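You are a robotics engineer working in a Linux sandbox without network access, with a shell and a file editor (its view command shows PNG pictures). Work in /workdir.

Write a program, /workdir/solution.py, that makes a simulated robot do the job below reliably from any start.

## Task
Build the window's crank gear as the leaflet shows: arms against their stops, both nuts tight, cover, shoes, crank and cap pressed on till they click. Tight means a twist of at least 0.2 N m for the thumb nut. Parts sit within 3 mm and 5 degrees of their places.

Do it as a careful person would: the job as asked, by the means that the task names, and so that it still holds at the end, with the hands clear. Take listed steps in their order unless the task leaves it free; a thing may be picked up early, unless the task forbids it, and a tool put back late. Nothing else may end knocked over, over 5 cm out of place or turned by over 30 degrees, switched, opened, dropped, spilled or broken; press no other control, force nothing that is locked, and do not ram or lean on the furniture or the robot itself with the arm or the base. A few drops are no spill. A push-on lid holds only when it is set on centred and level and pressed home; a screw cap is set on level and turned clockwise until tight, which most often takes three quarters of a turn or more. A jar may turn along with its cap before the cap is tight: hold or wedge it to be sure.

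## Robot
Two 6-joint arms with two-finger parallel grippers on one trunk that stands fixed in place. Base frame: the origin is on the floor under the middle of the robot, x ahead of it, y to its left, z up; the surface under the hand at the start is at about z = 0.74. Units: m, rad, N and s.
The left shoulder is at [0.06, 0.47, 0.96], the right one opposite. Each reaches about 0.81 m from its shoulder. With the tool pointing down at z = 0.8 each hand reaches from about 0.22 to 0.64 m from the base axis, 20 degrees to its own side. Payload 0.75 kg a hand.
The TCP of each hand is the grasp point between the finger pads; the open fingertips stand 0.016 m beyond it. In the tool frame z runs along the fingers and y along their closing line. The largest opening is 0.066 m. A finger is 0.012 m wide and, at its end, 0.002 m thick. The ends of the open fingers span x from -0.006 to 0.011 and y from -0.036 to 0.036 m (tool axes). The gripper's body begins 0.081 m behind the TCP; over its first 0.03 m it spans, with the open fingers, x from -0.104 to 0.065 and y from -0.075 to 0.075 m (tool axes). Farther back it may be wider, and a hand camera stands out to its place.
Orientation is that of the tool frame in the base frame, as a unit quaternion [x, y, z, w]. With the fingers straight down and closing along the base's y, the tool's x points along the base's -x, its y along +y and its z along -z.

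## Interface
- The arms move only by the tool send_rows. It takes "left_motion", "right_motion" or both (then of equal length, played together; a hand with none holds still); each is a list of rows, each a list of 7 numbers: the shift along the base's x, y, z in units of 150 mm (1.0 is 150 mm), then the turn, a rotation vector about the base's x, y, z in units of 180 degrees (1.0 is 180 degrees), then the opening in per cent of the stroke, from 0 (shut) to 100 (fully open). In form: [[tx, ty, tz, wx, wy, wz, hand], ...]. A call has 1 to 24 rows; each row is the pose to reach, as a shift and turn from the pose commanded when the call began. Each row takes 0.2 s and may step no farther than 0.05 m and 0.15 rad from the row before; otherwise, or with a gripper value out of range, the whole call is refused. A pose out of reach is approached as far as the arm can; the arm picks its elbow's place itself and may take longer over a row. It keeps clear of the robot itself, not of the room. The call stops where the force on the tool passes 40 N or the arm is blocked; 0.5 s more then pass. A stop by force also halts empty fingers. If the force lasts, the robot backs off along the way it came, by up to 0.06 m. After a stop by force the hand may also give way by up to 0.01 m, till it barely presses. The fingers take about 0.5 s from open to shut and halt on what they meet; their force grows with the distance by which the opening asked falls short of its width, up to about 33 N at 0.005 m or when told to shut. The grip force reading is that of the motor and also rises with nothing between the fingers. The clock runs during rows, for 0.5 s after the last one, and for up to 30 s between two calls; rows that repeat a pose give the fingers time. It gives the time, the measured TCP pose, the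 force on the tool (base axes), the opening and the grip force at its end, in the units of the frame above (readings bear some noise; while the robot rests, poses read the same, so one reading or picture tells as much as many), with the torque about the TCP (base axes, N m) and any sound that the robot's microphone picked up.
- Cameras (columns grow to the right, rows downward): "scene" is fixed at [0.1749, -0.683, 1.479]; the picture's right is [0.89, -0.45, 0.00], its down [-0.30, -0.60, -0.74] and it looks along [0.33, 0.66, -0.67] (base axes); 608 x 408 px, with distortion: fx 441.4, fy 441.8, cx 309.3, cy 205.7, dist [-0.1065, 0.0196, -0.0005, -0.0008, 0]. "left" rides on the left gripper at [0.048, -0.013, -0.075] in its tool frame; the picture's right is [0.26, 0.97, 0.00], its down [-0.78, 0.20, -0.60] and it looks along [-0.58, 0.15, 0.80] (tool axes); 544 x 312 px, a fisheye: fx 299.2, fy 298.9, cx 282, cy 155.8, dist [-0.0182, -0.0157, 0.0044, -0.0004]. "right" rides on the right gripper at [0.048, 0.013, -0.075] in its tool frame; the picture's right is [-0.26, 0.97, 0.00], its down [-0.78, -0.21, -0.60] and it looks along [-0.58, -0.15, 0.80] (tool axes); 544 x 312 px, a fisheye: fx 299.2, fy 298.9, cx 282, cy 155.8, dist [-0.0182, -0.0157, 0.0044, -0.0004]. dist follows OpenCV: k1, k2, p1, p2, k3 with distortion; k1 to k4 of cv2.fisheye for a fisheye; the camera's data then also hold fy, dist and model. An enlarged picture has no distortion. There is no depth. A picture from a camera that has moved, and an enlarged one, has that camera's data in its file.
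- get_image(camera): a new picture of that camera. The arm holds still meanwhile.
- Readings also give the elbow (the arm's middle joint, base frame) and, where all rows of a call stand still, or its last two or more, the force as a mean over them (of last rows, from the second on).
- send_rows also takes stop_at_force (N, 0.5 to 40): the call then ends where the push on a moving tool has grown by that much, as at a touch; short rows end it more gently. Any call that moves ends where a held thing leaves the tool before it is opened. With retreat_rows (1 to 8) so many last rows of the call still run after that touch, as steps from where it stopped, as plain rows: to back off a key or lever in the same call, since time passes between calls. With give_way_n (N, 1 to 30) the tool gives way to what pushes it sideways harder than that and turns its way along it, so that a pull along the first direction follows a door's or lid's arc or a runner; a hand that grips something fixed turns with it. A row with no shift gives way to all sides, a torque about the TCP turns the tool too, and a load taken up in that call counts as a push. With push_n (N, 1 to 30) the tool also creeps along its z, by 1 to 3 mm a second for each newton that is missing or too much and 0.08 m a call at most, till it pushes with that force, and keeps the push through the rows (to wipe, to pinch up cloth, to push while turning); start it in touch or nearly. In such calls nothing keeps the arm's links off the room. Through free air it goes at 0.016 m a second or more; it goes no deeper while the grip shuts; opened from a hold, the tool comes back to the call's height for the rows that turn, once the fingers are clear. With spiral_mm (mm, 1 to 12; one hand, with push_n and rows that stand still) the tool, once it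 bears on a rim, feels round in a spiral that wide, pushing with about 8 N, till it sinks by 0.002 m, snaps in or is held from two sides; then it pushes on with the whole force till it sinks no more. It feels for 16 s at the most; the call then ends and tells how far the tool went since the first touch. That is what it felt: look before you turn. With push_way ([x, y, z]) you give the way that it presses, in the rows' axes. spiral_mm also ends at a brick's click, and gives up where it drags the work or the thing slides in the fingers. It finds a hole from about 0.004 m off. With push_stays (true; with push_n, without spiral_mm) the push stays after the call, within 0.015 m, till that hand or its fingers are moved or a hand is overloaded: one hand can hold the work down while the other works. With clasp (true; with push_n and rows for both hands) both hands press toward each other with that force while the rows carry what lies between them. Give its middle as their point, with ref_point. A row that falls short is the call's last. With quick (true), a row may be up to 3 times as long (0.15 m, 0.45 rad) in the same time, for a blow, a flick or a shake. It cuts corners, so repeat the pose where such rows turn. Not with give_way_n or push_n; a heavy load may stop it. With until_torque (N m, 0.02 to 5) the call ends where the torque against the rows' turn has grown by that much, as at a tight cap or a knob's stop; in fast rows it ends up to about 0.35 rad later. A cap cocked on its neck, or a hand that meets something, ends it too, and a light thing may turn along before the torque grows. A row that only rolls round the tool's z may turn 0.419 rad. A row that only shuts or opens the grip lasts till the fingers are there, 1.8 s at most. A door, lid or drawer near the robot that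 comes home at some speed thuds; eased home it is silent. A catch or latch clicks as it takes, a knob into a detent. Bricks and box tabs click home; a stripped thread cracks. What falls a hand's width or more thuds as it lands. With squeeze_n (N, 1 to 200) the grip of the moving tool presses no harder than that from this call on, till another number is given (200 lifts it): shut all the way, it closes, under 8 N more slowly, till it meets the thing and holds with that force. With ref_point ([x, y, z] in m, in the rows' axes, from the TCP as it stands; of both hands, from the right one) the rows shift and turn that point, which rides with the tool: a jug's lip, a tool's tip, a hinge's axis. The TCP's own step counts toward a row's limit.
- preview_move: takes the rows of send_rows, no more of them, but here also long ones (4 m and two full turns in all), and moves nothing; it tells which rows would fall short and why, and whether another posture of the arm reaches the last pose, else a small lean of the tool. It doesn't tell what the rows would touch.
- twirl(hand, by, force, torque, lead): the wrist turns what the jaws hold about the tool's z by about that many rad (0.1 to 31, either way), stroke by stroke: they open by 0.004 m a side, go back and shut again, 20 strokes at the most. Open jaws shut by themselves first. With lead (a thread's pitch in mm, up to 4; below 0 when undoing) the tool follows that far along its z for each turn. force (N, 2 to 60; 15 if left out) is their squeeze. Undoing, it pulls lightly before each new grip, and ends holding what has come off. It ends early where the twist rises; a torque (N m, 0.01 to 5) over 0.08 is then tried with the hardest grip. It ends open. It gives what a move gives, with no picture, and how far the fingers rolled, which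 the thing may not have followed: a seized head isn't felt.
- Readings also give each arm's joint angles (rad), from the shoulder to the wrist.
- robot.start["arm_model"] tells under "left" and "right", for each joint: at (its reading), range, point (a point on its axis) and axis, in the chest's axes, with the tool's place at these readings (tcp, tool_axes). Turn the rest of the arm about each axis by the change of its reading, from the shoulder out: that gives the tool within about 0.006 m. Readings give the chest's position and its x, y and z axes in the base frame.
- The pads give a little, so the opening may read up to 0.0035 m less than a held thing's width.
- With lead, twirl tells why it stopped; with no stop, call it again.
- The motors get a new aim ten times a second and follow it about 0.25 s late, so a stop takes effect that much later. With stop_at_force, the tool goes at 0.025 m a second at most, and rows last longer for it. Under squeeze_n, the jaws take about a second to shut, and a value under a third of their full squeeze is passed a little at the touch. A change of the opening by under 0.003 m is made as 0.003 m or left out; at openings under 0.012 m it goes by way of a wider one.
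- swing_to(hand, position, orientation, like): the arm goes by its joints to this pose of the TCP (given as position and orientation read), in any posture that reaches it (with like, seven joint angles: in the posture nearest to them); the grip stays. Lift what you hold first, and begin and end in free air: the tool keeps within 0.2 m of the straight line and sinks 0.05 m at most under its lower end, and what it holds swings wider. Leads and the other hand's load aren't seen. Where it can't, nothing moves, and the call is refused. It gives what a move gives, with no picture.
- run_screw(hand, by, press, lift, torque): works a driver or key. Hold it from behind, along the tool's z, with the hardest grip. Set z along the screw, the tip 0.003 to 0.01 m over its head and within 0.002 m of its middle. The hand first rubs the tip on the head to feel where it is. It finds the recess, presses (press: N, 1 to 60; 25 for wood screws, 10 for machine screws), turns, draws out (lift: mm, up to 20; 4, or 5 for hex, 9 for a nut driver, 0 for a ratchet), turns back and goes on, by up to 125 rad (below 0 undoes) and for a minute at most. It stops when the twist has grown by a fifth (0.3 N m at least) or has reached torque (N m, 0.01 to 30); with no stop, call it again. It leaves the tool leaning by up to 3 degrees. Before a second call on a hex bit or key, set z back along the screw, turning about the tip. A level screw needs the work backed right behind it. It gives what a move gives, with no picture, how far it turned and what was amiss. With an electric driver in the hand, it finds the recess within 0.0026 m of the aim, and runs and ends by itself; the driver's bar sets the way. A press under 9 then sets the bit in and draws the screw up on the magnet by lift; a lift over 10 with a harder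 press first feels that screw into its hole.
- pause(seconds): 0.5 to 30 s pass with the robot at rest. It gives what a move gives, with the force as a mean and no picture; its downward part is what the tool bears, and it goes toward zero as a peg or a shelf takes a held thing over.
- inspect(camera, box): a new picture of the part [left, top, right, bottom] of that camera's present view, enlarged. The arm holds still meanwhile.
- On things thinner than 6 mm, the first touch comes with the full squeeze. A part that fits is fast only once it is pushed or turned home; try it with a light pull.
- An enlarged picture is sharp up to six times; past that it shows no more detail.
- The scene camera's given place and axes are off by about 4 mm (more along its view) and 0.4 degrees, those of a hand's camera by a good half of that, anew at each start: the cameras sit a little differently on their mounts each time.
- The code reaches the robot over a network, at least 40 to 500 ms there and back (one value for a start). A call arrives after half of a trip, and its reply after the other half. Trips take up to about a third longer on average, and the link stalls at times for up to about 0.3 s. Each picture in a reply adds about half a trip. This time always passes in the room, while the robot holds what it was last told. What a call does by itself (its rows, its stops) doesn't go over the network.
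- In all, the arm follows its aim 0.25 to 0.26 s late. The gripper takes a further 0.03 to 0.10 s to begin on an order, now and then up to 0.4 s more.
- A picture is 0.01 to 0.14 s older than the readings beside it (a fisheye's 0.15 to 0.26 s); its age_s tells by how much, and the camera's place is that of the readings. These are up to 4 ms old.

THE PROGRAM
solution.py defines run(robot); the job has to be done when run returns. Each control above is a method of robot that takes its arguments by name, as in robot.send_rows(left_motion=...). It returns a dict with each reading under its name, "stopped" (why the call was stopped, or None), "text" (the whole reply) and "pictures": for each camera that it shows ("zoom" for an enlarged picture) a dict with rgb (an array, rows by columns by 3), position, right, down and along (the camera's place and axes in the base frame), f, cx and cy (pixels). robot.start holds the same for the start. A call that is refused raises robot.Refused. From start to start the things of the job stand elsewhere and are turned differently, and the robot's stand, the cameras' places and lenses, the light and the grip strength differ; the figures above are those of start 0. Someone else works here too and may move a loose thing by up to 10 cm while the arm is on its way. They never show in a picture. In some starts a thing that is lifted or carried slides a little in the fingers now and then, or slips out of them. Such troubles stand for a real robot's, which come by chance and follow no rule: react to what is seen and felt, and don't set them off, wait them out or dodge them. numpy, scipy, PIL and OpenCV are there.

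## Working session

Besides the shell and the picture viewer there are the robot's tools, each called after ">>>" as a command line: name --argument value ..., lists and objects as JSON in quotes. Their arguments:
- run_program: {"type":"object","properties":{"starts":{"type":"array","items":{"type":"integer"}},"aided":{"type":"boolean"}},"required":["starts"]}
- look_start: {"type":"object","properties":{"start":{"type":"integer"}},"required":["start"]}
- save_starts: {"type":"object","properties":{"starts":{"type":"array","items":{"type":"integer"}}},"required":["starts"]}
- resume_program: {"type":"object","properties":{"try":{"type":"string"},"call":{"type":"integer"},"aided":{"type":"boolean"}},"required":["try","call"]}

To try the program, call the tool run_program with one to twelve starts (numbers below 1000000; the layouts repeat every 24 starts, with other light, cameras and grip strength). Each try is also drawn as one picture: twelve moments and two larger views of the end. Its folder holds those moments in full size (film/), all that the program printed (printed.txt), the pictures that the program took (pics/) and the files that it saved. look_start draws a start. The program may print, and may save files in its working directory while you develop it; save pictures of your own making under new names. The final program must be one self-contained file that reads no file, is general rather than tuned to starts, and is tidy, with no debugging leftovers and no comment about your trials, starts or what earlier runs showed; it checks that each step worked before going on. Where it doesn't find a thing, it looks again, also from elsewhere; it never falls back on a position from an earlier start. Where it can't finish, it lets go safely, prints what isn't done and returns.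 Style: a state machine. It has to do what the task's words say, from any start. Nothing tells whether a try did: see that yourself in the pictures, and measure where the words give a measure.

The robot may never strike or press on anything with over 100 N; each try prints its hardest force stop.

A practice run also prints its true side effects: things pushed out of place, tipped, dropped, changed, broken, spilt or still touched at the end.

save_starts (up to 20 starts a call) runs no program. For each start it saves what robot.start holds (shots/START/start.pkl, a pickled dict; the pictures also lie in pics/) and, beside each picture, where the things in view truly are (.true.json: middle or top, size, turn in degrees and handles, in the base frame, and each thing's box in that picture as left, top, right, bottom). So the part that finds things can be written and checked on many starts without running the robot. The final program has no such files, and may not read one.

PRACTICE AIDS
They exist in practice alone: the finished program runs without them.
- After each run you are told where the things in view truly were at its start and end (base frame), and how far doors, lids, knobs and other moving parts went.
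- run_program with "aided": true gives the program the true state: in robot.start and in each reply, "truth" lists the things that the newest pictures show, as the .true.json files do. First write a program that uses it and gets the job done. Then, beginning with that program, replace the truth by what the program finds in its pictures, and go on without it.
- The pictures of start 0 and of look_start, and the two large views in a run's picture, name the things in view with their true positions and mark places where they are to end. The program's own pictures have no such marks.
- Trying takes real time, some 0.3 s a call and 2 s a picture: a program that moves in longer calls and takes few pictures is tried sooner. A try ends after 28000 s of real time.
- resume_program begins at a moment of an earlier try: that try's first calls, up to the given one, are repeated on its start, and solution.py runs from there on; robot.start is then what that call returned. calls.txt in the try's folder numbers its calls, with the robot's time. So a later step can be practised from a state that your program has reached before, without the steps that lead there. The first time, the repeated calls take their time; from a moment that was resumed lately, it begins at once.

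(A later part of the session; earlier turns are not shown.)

View /tmp/m.png

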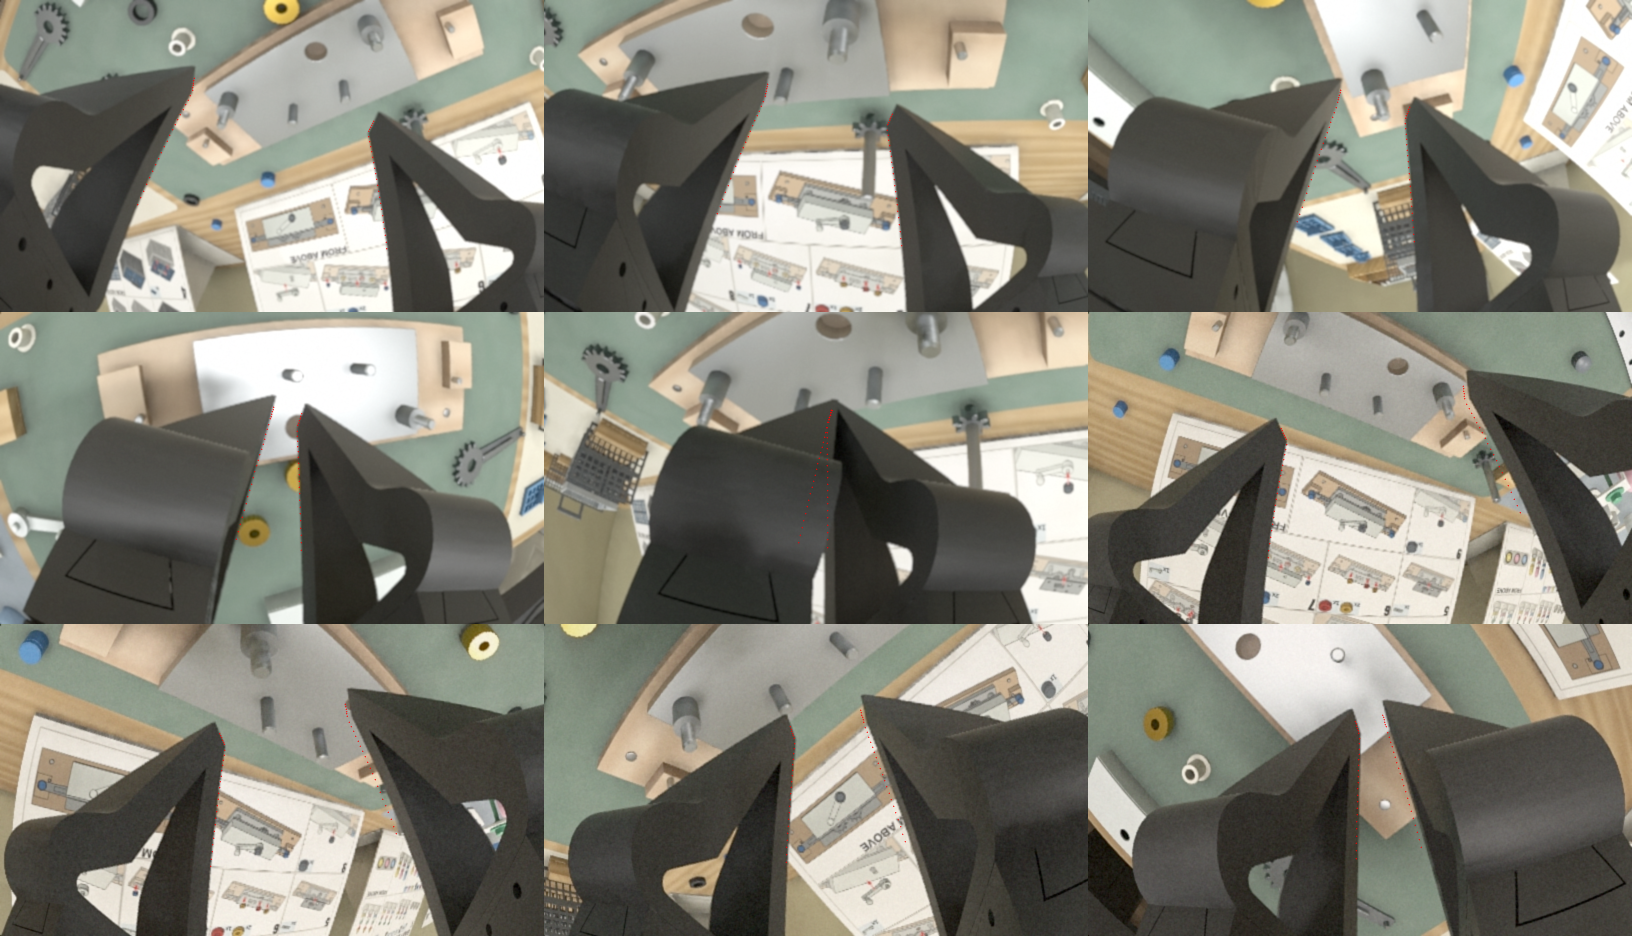

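```bash
cd /workdir && wc -l src/*.py dev/*.py && cat src/a_head.py src/b_solids.py src/c_shapes.py
```

```text
   82 src/a_head.py
  170 src/b_solids.py
   26 src/c_shapes.py
  101 src/d_camera.py
   72 src/e_fit.py
  186 src/f_arm.py
   33 dev/base0.py
   29 dev/base1.py
   33 dev/cam0.py
   45 dev/dims.py
   32 dev/errfit.py
   48 dev/fingerfit.py
   67 dev/fitdims.py
   36 dev/handcal.py
   33 dev/kin0.py
   24 dev/lib.py
    4 dev/mk.py
   32 dev/mock.py
   14 dev/mont.py
   17 dev/rec.py
 1084 total
"""Builds the window crank gear of the leaflet with two arms."""
import itertools

import cv2
import numpy as np
from scipy.spatial import ConvexHull
from scipy.spatial.transform import Rotation

MM = 1e-3
TABLE = 0.74
UP = np.array([0.0, 0.0, 1.0])


# ---------------------------------------------------------------- frames

def rot_x(a):
    c, s = np.cos(a), np.sin(a)
    return np.array([[1, 0, 0], [0, c, -s], [0, s, c]])


def rot_y(a):
    c, s = np.cos(a), np.sin(a)
    return np.array([[c, 0, s], [0, 1, 0], [-s, 0, c]])


def rot_z(a):
    c, s = np.cos(a), np.sin(a)
    return np.array([[c, -s, 0], [s, c, 0], [0, 0, 1]])


def rot(vector):
    return cv2.Rodrigues(np.asarray(vector, float))[0]


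def rotvec(matrix):
    return Rotation.from_matrix(matrix).as_rotvec()


def frame(place=(0, 0, 0), axes=None):
    T = np.eye(4)
    T[:3, 3] = place
    if axes is not None:
        T[:3, :3] = axes
    return T


def inverse(T):
    return frame(-T[:3, :3].T @ T[:3, 3], T[:3, :3].T)


def carry(T, points):
    return np.asarray(points, float) @ T[:3, :3].T + T[:3, 3]


def nudged(T, twist):
    """T shifted by twist[:3] and turned about its own origin by twist[3:], in its parent's axes."""
    return frame(T[:3, 3] + twist[:3], rot(twist[3:]) @ T[:3, :3])


def gap(A, B):
    """The twist that takes B to A."""
    return np.r_[A[:3, 3] - B[:3, 3], rotvec(A[:3, :3] @ B[:3, :3].T)]


def raised(T, height):
    return frame(T[:3, 3] + UP * height, T[:3, :3])


def yaw_of(T):
    return np.arctan2(T[1, 0], T[0, 0])


def wrap(angle, period=2 * np.pi):
    return (angle + period / 2) % period - period / 2


def norm(v):
    return np.linalg.norm(v, axis=-1)


def unit(v):
    return v / (norm(v)[..., None] + 1e-12)


# ---------------------------------------------------------------- solids

SPACING = 1.37 * MM


def spread(length, least=1):
    count = max(least, int(length / SPACING + 0.5))
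    return (np.arange(count) + 0.5) / count


def circle_edge(x, y, z, radius):
    a = 2 * np.pi * spread(2 * np.pi * radius, 16)
    c, s, zero = np.cos(a), np.sin(a), 0 * a
    return np.c_[x + radius * c, y + radius * s, z + zero], np.c_[-s, c, zero]


def line_edge(a, b):
    a, b = np.asarray(a, float), np.asarray(b, float)
    t = spread(norm(b - a))[:, None]
    return a + t * (b - a), unit(b - a) + 0 * t


def corner_angles(outline):
    d = unit(np.roll(outline, -1, 0) - outline)
    return np.arccos(np.clip((d * np.roll(d, 1, 0)).sum(1), -1, 1))


class Profile:
    """Signed distance to a flat outline with round holes, kept as a grid."""

    def __init__(self, outline, holes=()):
        self.outline, self.holes, self.grid = outline, holes, None

    def draw(self):
        self.low = self.outline.min(0) - 6 * MM
        span = self.outline.max(0) + 6 * MM - self.low
        self.cell = max(0.1 * MM, np.sqrt(span.prod() / 3e5))
        mask = np.zeros((span / self.cell).astype(int)[::-1] + 1, np.uint8)
        cv2.fillPoly(mask, [np.round((self.outline - self.low) / self.cell * 16).astype(np.int32)], 1, shift=4)
        for x, y, r in self.holes:
            centre = np.round((np.array([x, y]) - self.low) / self.cell * 16).astype(int)
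            cv2.circle(mask, tuple(map(int, centre)), int(r / self.cell * 16), 0, -1, shift=4)
        outside, inside = (cv2.distanceTransform(m, cv2.DIST_L2, 5) for m in (1 - mask, mask))
        self.grid = (outside - np.maximum(inside - 1, 0)) * self.cell

    def distance(self, u, v):
        if self.grid is None:
            self.draw()
        i, j = (v - self.low[1]) / self.cell, (u - self.low[0]) / self.cell
        ci, cj = np.clip(i, 0, self.grid.shape[0] - 1), np.clip(j, 0, self.grid.shape[1] - 1)
        return self.grid[(ci + 0.5).astype(int), (cj + 0.5).astype(int)] + np.hypot(i - ci, j - cj) * self.cell


class Prism:
    """An outline (mm) with round holes, drawn out along z."""

    def __init__(self, outline, z0, z1, holes=()):
        self.outline = np.array(outline, float) * MM
        self.z0, self.z1, self.holes = z0 * MM, z1 * MM, np.array(holes, float).reshape(-1, 3) * MM
        self.low, self.high = np.r_[self.outline.min(0), self.z0], np.r_[self.outline.max(0), self.z1]
        self.profile = Profile(self.outline, self.holes)
        edges = []
        for a, b, bend in zip(self.outline, np.roll(self.outline, -1, 0), corner_angles(self.outline)):
            edges += [line_edge([*a, z], [*b, z]) for z in (self.z0, self.z1)]
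            if bend > 1.2 and z1 - z0 > 3:
                edges.append(line_edge([*a, self.z0], [*a, self.z1]))
        edges += [circle_edge(x, y, z, r) for x, y, r in self.holes for z in (self.z0, self.z1)]
        self.creases = [np.vstack(e) for e in zip(*edges)]

    def distance(self, X):
        a = self.profile.distance(X[..., 0], X[..., 1])
        b = np.maximum(self.z0 - X[..., 2], X[..., 2] - self.z1)
        return np.minimum(np.maximum(a, b), 0) + np.hypot(np.maximum(a, 0), np.maximum(b, 0))

    def edges(self, eye):
        return self.creases


class Lathe:
    """A section of (radius, z) corners (mm), turned about an upright axis."""

    def __init__(self, section, x=0, y=0):
        self.section, self.centre = np.array(section, float) * MM, np.array([x, y, 0]) * MM
        r, z = self.section.T
        self.low = self.centre + [-r.max(), -r.max(), z.min()]
        self.high = self.centre + [r.max(), r.max(), z.max()]
        self.profile = Profile(np.c_[np.where(r > 0, r, -r.max()), z])
        edges = [circle_edge(*self.centre[:2], b, a)
                 for a, b, bend in zip(r, z, corner_angles(self.section)) if a > 0 and bend > 0.6]
        self.creases = [np.vstack(e) for e in zip(*edges)]

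    def distance(self, X):
        return self.profile.distance(np.hypot(X[..., 0] - self.centre[0], X[..., 1] - self.centre[1]), X[..., 2])

    def edges(self, eye):
        """Creases, and the lines along which the walls turn away from the eye."""
        edges, eye = [self.creases], eye - self.centre
        away, bearing = np.hypot(*eye[:2]), np.arctan2(eye[1], eye[0])
        for (r0, z0), (r1, z1) in zip(self.section[:-1], self.section[1:]):
            if z1 - z0 > 0.9 * MM:
                cosine = (r0 + (r1 - r0) / (z1 - z0) * (eye[2] - z0)) / (away + 1e-9)
                for side in (1, -1) if abs(cosine) < 0.95 else ():
                    a = bearing + side * np.arccos(cosine)
                    out = np.array([np.cos(a), np.sin(a), 0])
                    edges.append(line_edge(self.centre + r0 * out + z0 * UP, self.centre + r1 * out + z1 * UP))
        return [np.vstack(e) for e in zip(*edges)]


class Hull:
    """A convex body that hides things but is not itself looked for."""

    def __init__(self, corners):
        corners = np.array(corners, float)
        self.planes, self.low, self.high = ConvexHull(corners).equations, corners.min(0), corners.max(0)

    def distance(self, X):
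        return (X @ self.planes[:, :3].T + self.planes[:, 3]).max(-1)


class Shape:
    def __init__(self, *solids):
        self.solids = solids
        self.low, self.high = np.min([s.low for s in solids], 0), np.max([s.high for s in solids], 0)
        self.middle = (self.low + self.high) / 2
        self.radius = norm(self.high - self.middle)

    def distance(self, X):
        return np.min([s.distance(X) for s in self.solids], 0)

    def edges(self, eye):
        return [np.vstack(e) for e in zip(*(s.edges(eye) for s in self.solids))]

    def hides(self, X, eye):
        """Which of the points X this shape hides from the eye, all in its own frame."""
        way = eye - X
        way[np.abs(way) < 1e-9] = 1e-9
        hidden = np.zeros(len(X), bool)
        for solid in self.solids:
            a, b = (solid.low - X) / way, (solid.high - X) / way
            near, far = np.maximum(np.minimum(a, b).max(1), 0), np.minimum(np.maximum(a, b).min(1), 1)
            hit = np.flatnonzero((far >= near) & ~hidden)
            if len(hit):
                t = near[hit, None] + (far - near)[hit, None] * np.linspace(0, 1, 20) ** 1.5
                hidden[hit] = solid.distance(X[hit, None] + t[..., None] * way[hit, None]).min(1) < -0.12 * MM
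        return hidden


def box(x0, x1, y0, y1):
    return [(x0, y0), (x1, y0), (x1, y1), (x0, y1)]


def rod(radius, z0, z1, chamfer=0):
    top = [(radius, z1 - chamfer), (radius - chamfer, z1)] if chamfer else [(radius, z1)]
    return [(0, z0), (radius, z0), *top, (0, z1)]


def tube(inner, outer, z0, z1):
    return [(inner, z0), (outer, z0), (outer, z1), (inner, z1)]


def tooth(angle, flank):
    """The outline of a gear tooth whose flank is given as (radius, half width) corners."""
    corners = [(r, -w, 0) for r, w in flank] + [(r, w, 0) for r, w in flank[::-1]]
    return [tuple(c[:2]) for c in np.array(corners) @ rot_z(np.radians(angle)).T]


def arc(radius, first, last, count):
    return [(radius * np.cos(a), radius * np.sin(a)) for a in np.radians(np.linspace(first, last, count))]


# ---------------------------------------------------------------- the kit (mm, each thing's foot at z = 0)

PIVOT, POST, BORE, STOP = (24.4, 14), (66, -24), (-20.85, -22.8), (122, 2.2)
PLATE_TOP = 22


def jig_shape():
    solids = [Prism(box(-150, 150, -49.1, 50.7), 0, 12),
              Prism(box(-81.8, 81.8, -42, 43.8), 12, PLATE_TOP, [(*BORE, 8.7)])]
    for s in (1, -1):
        solids += [Lathe(rod(3.95, PLATE_TOP, 45.5, 0.8), s * PIVOT[0], PIVOT[1]),
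                   Lathe(rod(7.95, PLATE_TOP, 41.2), s * POST[0], POST[1]),
                   Lathe(rod(3.9, 41.2, 58, 0.8), s * POST[0], POST[1]),
                   Prism(box(*sorted([s * 118.1, s * 147.9]), -5.9, 35.7), 12, 23.5),
                   Lathe(rod(2.9, 23.5, 32.9, 0.6), s * STOP[0], STOP[1]),
                   Lathe(rod(4.05, 12, 12.8), s * 125.1, -29.5)]
    return Shape(*solids)


def finger_shape(opening):
    """Both fingers and their carriage in the tool's frame."""
    corners = np.array([(-5, 0, 17), (6, 0, 17), (-5, 3, 17), (6, 3, 17), (-30, 0, -56), (30, 0, -56),
                        (-30, 22, -42), (30, 22, -42), (-30, 22, -76), (30, 22, -76)]) * MM
    return Shape(*(Hull((corners + [0, opening / 2, 0]) * [1, s, 1]) for s in (1, -1)))
```

```bash
cd /workdir && cat src/d_camera.py src/e_fit.py src/f_arm.py
```

```text
# ---------------------------------------------------------------- pictures

class View:
    """One picture with its lens; pose is the camera's frame (right, down, along) in the base frame."""

    def __init__(self, picture):
        self.rgb = np.ascontiguousarray(picture["rgb"])
        u, _, v = np.linalg.svd(np.array([picture[k] for k in ("right", "down", "along")], float).T)
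        self.pose = frame(picture["position"], u @ v)
        self.focal = np.array([picture["f"], picture.get("fy", picture["f"])])
        self.centre = np.array([picture["cx"], picture["cy"]])
        self.model, self.dist = picture.get("model"), picture.get("dist")
        self.size = np.array(self.rgb.shape[1::-1])
        self.tones = cv2.GaussianBlur(self.rgb.astype(np.float32), (0, 0), 0.6)
        self.gain = 8 / np.sqrt(cv2.GaussianBlur(self.tones.mean(2), (0, 0), 4) + 12)
        self.blockers = []

    def pixels(self, X):
        """Pixels of points given in the camera's frame."""
        k = self.dist
        if self.model == "fisheye":
            r = np.hypot(X[..., 0], X[..., 1]) + 1e-12
            t = np.minimum(np.arctan2(r, X[..., 2]), 1.5)
            s = t * t
            flat = X[..., :2] * (t * (1 + s * (k[0] + s * (k[1] + s * (k[2] + s * k[3])))) / r)[..., None]
        else:
            flat = X[..., :2] / np.maximum(X[..., 2:], 1e-4)
            if self.model is not None:
                x, y = flat[..., 0], flat[..., 1]
                s = np.minimum(x * x + y * y, 1.5)
                gain = 1 + s * (k[0] + s * (k[1] + s * k[4]))
                flat = np.stack([x * gain + 2 * k[2] * x * y + k[3] * (s + 2 * x * x),
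                                 y * gain + 2 * k[3] * x * y + k[2] * (s + 2 * y * y)], -1)
        return flat * self.focal + self.centre

    def project(self, X):
        return self.pixels(carry(inverse(self.pose), X))

    def scale_at(self, point):
        """Pixels per metre at a point."""
        return self.focal[0] / norm(point - self.pose[:3, 3])

    def shows(self, pixels, border=3):
        return ((pixels > border) & (pixels < self.size - 1 - border)).all(-1)

    def hidden(self, X, bodies):
        """Which base-frame points lie behind one of the (shape, pose) bodies or the hand's own fingers."""
        hidden, eye = np.zeros(len(X), bool), self.pose[:3, 3]
        way = unit(X - eye)
        for shape, pose in [*bodies, *((s, self.pose @ T) for s, T in self.blockers)]:
            middle = carry(pose, shape.middle) - eye
            near = np.flatnonzero((norm(np.cross(way, middle)) < shape.radius) & ~hidden)
            if len(near):
                back = inverse(pose)
                hidden[near] = shape.hides(carry(back, X[near]), carry(back, eye))
        return hidden

    def outline(self, shape, pose, others=(), most=500):
        """The shape's visible edge points and their tangents, in its own frame."""
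        P, T = shape.edges(carry(inverse(pose), self.pose[:3, 3]))
        X = carry(pose, P)
        keep = np.flatnonzero(self.shows(self.project(X)))
        keep = keep[~self.hidden(X[keep], [(shape, pose), *others])]
        if len(keep) > most:
            keep = keep[np.linspace(0, len(keep) - 1, most).astype(int)]
        return P[keep], T[keep]

    def trace(self, seen, P, T):
        """Pixels and picture normals of edge points; seen is the shape's frame in the camera's."""
        pixels = self.pixels(carry(seen, P))
        along = unit(self.pixels(carry(seen, P + 1e-4 * T)) - pixels)
        return pixels, np.stack([along[..., 1], -along[..., 0]], -1)

    def steps(self, pixels, normals, reach):
        """Colour steps along each normal: their offsets (px) and strengths, the four strongest."""
        s = np.arange(-reach - 1.5, reach + 1.6, 0.5)
        along = np.c_[-normals[:, 1], normals[:, 0]]
        strip = sum(sample(self.tones, (pixels + k * along)[:, None] + s[:, None] * normals[:, None])
                    for k in (-1, 0, 1)) / 3
        slope = norm(strip[:, 2:] - strip[:, :-2]) * sample(self.gain, pixels[:, None]) / np.sqrt(3)
        a, b, c = slope[:, :-2], slope[:, 1:-1], slope[:, 2:]
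        strength = np.where((b > a) & (b >= c), b, 0)
        offset = s[2:-2] + 0.25 * (a - c) / np.minimum(a - 2 * b + c, -1e-6)
        best = np.argsort(-strength * np.exp(-0.5 * (s[2:-2] / reach) ** 2), 1)[:, :4]
        return np.take_along_axis(offset, best, 1), np.take_along_axis(strength, best, 1)


def sample(image, pixels):
    pixels = np.asarray(pixels, np.float32)
    return cv2.remap(image, pixels[..., 0], pixels[..., 1], cv2.INTER_LINEAR, borderMode=cv2.BORDER_REPLICATE)


def match_steps(offsets, strengths, moved, width):
    """For edge points that have moved along their normals: what is left to go, and a weight."""
    rest = offsets - moved[:, None]
    faith = strengths ** 2 / (strengths ** 2 + 3.5 ** 2)
    fit = faith * np.exp(-0.5 * np.minimum(rest / width, 9) ** 2)
    best = np.argmax(fit * (strengths + 1e-3) ** 0.5, 1)[:, None]
    return np.take_along_axis(rest, best, 1)[:, 0], np.take_along_axis(fit, best, 1)[:, 0]


class Fit:
    """Where a shape was seen: pose, twist from the guess, its covariance, and the share of edges found."""

    def __init__(self, pose, twist, doubt, score, count):
        self.pose, self.twist, self.doubt, self.score, self.count = pose, twist, doubt, score, count


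def spreads(*sigmas):
    return np.diag(np.square(sigmas))


def refine(views, shape, guess, doubt, others=(), pivot=None, widths=(4, 2.5, 1.6, 1.1, 1), twist=None):
    """Moves the shape, by a twist about the pivot with this covariance, until its edges lie on the pictures'."""
    pivot = frame(carry(guess, shape.middle) if pivot is None else pivot)
    firmness, twist = np.linalg.inv(doubt), np.zeros(6) if twist is None else twist
    for width in widths:
        moved = nudged(pivot, twist)
        pose, found = moved @ inverse(pivot) @ guess, []
        for view in views:
            P, T = view.outline(shape, pose, others)
            if len(P) > 8:
                X = carry(pose, P)
                pixels, normals = view.trace(inverse(view.pose) @ pose, P, T)
                G = (((view.project(X + 1e-5 * np.eye(3)[:, None]) - pixels) * normals).sum(-1) / 1e-5).T
                found.append((np.c_[G, np.cross(X - moved[:3, 3], G)], *view.steps(pixels, normals, 2.5 * width)))
        if not found:
            return Fit(guess, np.zeros(6), doubt, 0, 0)
        A, offsets, strengths = (np.vstack(f) for f in zip(*found))
        step, trust = np.zeros(6), min(1, 80 * len(found) / len(A)) / (0.6 * width) ** 2
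        for _ in range(4):
            rest, weight = match_steps(offsets, strengths, A @ step, width)
            H = A.T @ (A * weight[:, None]) * trust + firmness
            step += np.linalg.solve(H, A.T @ (rest * weight) * trust - firmness @ (twist + step))
        twist = twist + step
    return Fit(nudged(pivot, twist) @ inverse(pivot) @ guess, twist, np.linalg.inv(H), weight.mean(), len(A))


def grain_of(image, blur):
    """Which way the edges of a picture run: doubled angles as vectors, at most 1 long."""
    soft = cv2.GaussianBlur(image, (0, 0), blur)
    gx, gy = cv2.Sobel(soft, -1, 1, 0) / 8, cv2.Sobel(soft, -1, 0, 1) / 8
    a, b, c = (gx * gx).mean(2), (gx * gy).mean(2), (gy * gy).mean(2)
    faint = (cv2.GaussianBlur(soft.mean(2), (0, 0), 4) + 12) * 0.08 / blur ** 1.5
    return np.dstack([a - c, 2 * b]) / (a + c + faint)[..., None]


def doubled(normals):
    return np.stack([normals[..., 0] ** 2 - normals[..., 1] ** 2, 2 * normals[..., 0] * normals[..., 1]], -1)


def slide(view, shape, pose, ways, reach, others=()):
    """The shifts along two ways, up to reach, at which the shape's edges lie best on the picture's."""
    P, T = view.outline(shape, pose, others, 160)
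    if len(P) < 12:
        return []
    cell = max(reach / 22, 1.3 / view.scale_at(carry(pose, P.mean(0))))
    grain = grain_of(view.tones, max(1, 0.55 * cell * view.scale_at(carry(pose, P.mean(0)))))
    ticks = np.arange(-int(reach / cell), int(reach / cell) + 1) * cell
    shifts = np.stack(np.meshgrid(ticks, ticks), -1).reshape(-1, 2) @ np.array(ways)
    _, normals = view.trace(inverse(view.pose) @ pose, P, T)
    pixels = view.project(carry(pose, P) + shifts[:, None])
    score = ((sample(grain, pixels) * doubled(normals)).sum(-1) * view.shows(pixels)).mean(1)
    return [(score[i], shifts[i]) for i in peaks(score.reshape(len(ticks), -1), 5)[:3]]


def peaks(score, size):
    """Flat indices of the local maxima, best first."""
    score = score.astype(np.float32)
    tops = np.flatnonzero(score >= cv2.dilate(score, np.ones((size, size))))
    return tops[np.argsort(-score.ravel()[tops])]


# ---------------------------------------------------------------- the arms

UPPER_ARM, FOREARM, HAND = np.array([0.05955, 0, 0.3]), 0.3, 0.2
LOWEST = np.array([-2.9, -1.7, 0.36, -2.9, 0.2, -2.95])
HIGHEST = np.array([2.9, 1.16, 2.75, 2.9, 2.12, 2.95])
DOWN = np.diag([-1.0, 1, -1])
STROKE, FINGERTIP = 0.066, 0.016
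SAG = np.array([0, -24, -9, 0, -4, 0]) * 1e-3           # rad by which a joint rests off its aim at full reach
SLACK = np.array([5, 15, 7.5, 3, 3, 3]) * 1e-3          # rad by which a moving joint trails its aim


def chain(q):
    """The tool's frame as seen from the shoulder, with the joints' axes and a point on each."""
    upper = rot_z(q[0]) @ rot_y(q[1])
    fore = upper @ rot_y(q[2])
    rolled = fore @ rot_z(q[3])
    tool = rolled @ rot_y(q[4]) @ rot_z(q[5])
    elbow = upper @ UPPER_ARM
    wrist = elbow + FOREARM * fore[:, 2]
    axes = np.array([UP, upper[:, 1], upper[:, 1], fore[:, 2], rolled[:, 1], tool[:, 2]])
    return frame(wrist + HAND * tool[:, 2], tool), axes, np.array([0 * UP, 0 * UP, elbow, wrist, wrist, wrist])


def jacobian(q, point=None):
    tool, axes, points = chain(q)
    return np.r_[np.cross(axes, (tool[:3, 3] if point is None else point) - points).T, axes.T]


def unchain(T):
    """The joint angles for tool frames seen from the shoulder; the arm is stretched where they are too far."""
    x, y, z = np.moveaxis(T[..., :3, 3] - HAND * T[..., :3, 2], -1, 0)
    upper, crook = norm(UPPER_ARM), np.arctan2(UPPER_ARM[0], UPPER_ARM[2])
    bend = np.arccos(np.clip((x * x + y * y + z * z - upper ** 2 - FOREARM ** 2) / (2 * upper * FOREARM), -1, 1))
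    waist = np.arctan2(y, x)
    pitch = np.arctan2(np.hypot(x, y), z) - np.arctan2(FOREARM * np.sin(bend), upper + FOREARM * np.cos(bend)) + bend
    M = Rotation.from_euler("ZY", np.stack([waist, pitch], -1).reshape(-1, 2)).as_matrix()
    M = np.swapaxes(M, 1, 2).reshape(T[..., :3, :3].shape) @ T[..., :3, :3]
    return np.stack([waist, pitch - bend - crook, bend + crook, np.arctan2(M[..., 1, 2], M[..., 0, 2]),
                     np.arccos(np.clip(M[..., 2, 2], -1, 1)), np.arctan2(M[..., 2, 1], -M[..., 2, 0])], -1)


def weight_on(q):
    """The arm's own weight on each joint, as a share of that at full reach."""
    tool, axes, points = chain(q)
    arms = [(1.0, 0.6 * points[2], 2), (0.75, (points[2] + points[3]) / 2, 3), (0.85, points[3] + 0.07 * tool[:3, 2], 5)]
    torque = sum(mass * (np.cross(place - points, -UP) * axes).sum(1) * (np.arange(6) < n) for mass, place, n in arms)
    return torque / [1, 1.04, 0.4, 0.06, 0.06, 1]


def usable(q):
    return ((q >= LOWEST) & (q <= HIGHEST)).all(-1)


def attitude(heading, lean):
    """Tool axes that close level and across the heading, with the fingers leaning along it."""
    return rot_z(heading) @ rot_y(-lean) @ DOWN


class Arm:
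    """One arm with its readings, its aim, and what the pictures have shown of its errors."""

    # joint offsets, bending under the arm's weight, the shoulder's place and the camera's place on the hand
    ERRORS = np.r_[0.012, 0.015, 0.015, 0.035, 0.03, 0.035, 0.008, 0.008, 0.008,
                   [0.006] * 3, [0.007] * 3, [0.003] * 3, [0.004] * 3]

    def __init__(self, robot, side):
        self.robot, self.side, self.outward = robot, side, 1 if side == "left" else -1
        self.signs = np.array([-1, 1, 1, -1, 1, -1]) if side == "left" else np.ones(6)
        start = robot.start
        self.shoulder = frame(np.round(np.add(start["chest position"], start["arm_model"][side]["point"][1]), 3))
        self.errors, self.doubt = np.zeros(len(self.ERRORS)), spreads(*self.ERRORS)
        self.trail = np.array([-SLACK, SLACK])
        self.aim, self.opening = None, STROKE
        self.read(start)
        self.mount = inverse(self.shoulder @ chain(self.q)[0]) @ View(start["pictures"][side]).pose

    def read(self, reply):
        """Takes the joint angles from a reply, made finer by the tool's place."""
        def own(name):
            return np.array(reply[f"{self.side}_{name}"], float)

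        q = np.delete(own("joint angles"), 2) * self.signs
        rest = own("position") - (self.shoulder @ chain(q)[0])[:3, 3]
        J = jacobian(q)[:3]
        self.q = q + J.T @ np.linalg.solve(J @ J.T + 0.01 * np.eye(3), rest)
        self.width, self.force, self.torque = own("gripper_width"), own("contact_force"), own("wrist_torque")
        self.reply = reply

    def bends(self, q, errors):
        bends = errors[:6].copy()
        bends[[1, 2, 4]] += errors[6:9] * weight_on(q)[[1, 2, 4]]
        return bends

    def tool(self, q=None, errors=None):
        """Where the tool truly is at these joint readings."""
        q, errors = self.q if q is None else q, self.errors if errors is None else errors
        return nudged(self.shoulder, errors[9:15]) @ chain(q + self.bends(q, errors))[0]

    def eye(self, errors=None):
        """The hand camera's frame in the tool's."""
        return nudged(self.mount, (self.errors if errors is None else errors)[15:])

    def joints(self, tool):
        """The joint readings at which the tool truly has this pose (or these poses)."""
        q = unchain(inverse(nudged(self.shoulder, self.errors[9:15])) @ tool)
        return q - (self.bends(q - self.errors[:6], self.errors) if q.ndim == 1 else self.errors[:6])

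    def learn(self, J, prior, fit):
        """Takes in a fitted twist that follows from the errors by J and had the prior covariance."""
        gain = self.doubt @ J.T @ np.linalg.inv(prior)
        self.errors = self.errors + gain @ fit.twist
        self.doubt = self.doubt + gain @ (fit.doubt - prior) @ gain.T

    def picture(self, box=None):
        if box is None:
            view = View(self.robot.get_image(camera=self.side)["pictures"][self.side])
        else:
            view = View(self.robot.inspect(camera=self.side, box=box)["pictures"]["zoom"])
        self.q = view.q = unchain(inverse(self.shoulder) @ view.pose @ inverse(self.mount))
        view.pose = self.tool() @ self.eye()
        view.blockers = [(finger_shape(self.width), inverse(self.eye()))]
        return view

    def swing(self, q):
        """Goes by the joints, through free air."""
        aim = q + SAG * weight_on(q)
        tool = self.shoulder @ chain(aim)[0]
        self.read(self.robot.swing_to(hand=self.side, position=tool[:3, 3].tolist(),
                                      orientation=Rotation.from_matrix(tool[:3, :3]).as_quat().tolist(),
                                      like=np.insert(aim * self.signs, 2, 0).tolist()))
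        self.aim = aim

    def send(self, aims, opening=None, **options):
        """Plays joint aims as rows. False where a stop ended them early."""
        self.opening = self.opening if opening is None else float(np.clip(opening, 0, STROKE))
        for first in range(0, len(aims), 24):
            before, batch = chain(self.aim)[0], aims[first:first + 24]
            rows = [[*(gap(chain(aim)[0], before) / np.repeat([0.15, np.pi], 3)).tolist(), 100 * self.opening / STROKE]
                    for aim in batch]
            self.read(self.robot.send_rows(**{f"{self.side}_motion": rows}, **options))
            if self.reply["stopped"]:
                self.aim = self.q.copy()
                return False
            self.aim = np.array(batch[-1])
        return True

    def follow(self, path, opening=None, pace=1.0, free=True):
        """Goes through joint readings, with each joint's aim led by its sag and by as much as it trails."""
        lead, last, aims = self.aim - self.q - SAG * weight_on(self.q), self.q, [self.aim]
        low, high = np.minimum(self.trail[0], lead), np.maximum(self.trail[1], lead)
        if not free:
            lead, low, high = np.clip(lead, *self.trail), *self.trail
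        for q in path:
            step = q - last
            lead = np.clip(lead + 12 * np.sign(step) * np.maximum(np.abs(step) - 0.0004, 0), low, high)
            aims.append(q + SAG * weight_on(q) + lead)
            last = q
        before = self.q
        done = self.send(paced(aims, pace), opening)
        if done and free:
            went = (np.abs(step) > 0.003) & (np.abs(self.q - before) > 0.002)
            seen, way = self.aim - self.q - SAG * weight_on(self.q), (step > 0).astype(int)
            change = np.clip(seen - self.trail[way, np.arange(6)], -0.012, 0.012)
            self.trail[way, np.arange(6)] += 0.35 * went * change
        return done

    def grip(self, opening):
        return self.send([self.aim] * 2, opening)


def paced(aims, pace):
    """Rows along the joint aims that start and end gently and keep within the longest step."""
    corners = np.array(aims)
    dense = np.vstack([np.linspace(a, b, 2 + int(np.abs(b - a).max() / 0.1))[:-1] for a, b in zip(corners, corners[1:])]
                      + [corners[-1]])
    tools = [chain(q)[0] for q in dense]
    steps = np.array([gap(b, a) for a, b in zip(tools, tools[1:])])
    cost = np.max([norm(steps[:, :3]) / 0.044, norm(steps[:, 3:]) / 0.13, np.abs(np.diff(dense, axis=0)).max(1) / 0.2], 0)
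    along = np.r_[0, np.cumsum(cost / pace + 1e-9)]
    speeds = np.ones(int(along[-1] + 0.9) + 2)
    speeds[0], speeds[-2:] = 0.5, speeds[-2:] * [0.6, 0.2]
    speeds = np.r_[speeds[:1], np.ones(int(np.ceil(max(0, along[-1] - speeds.sum())))), speeds[1:]]
    marks = np.r_[np.cumsum(speeds) / speeds.sum(), 1] * along[-1]
    return np.stack([np.interp(marks, along, dense[:, j]) for j in range(6)], 1)
```

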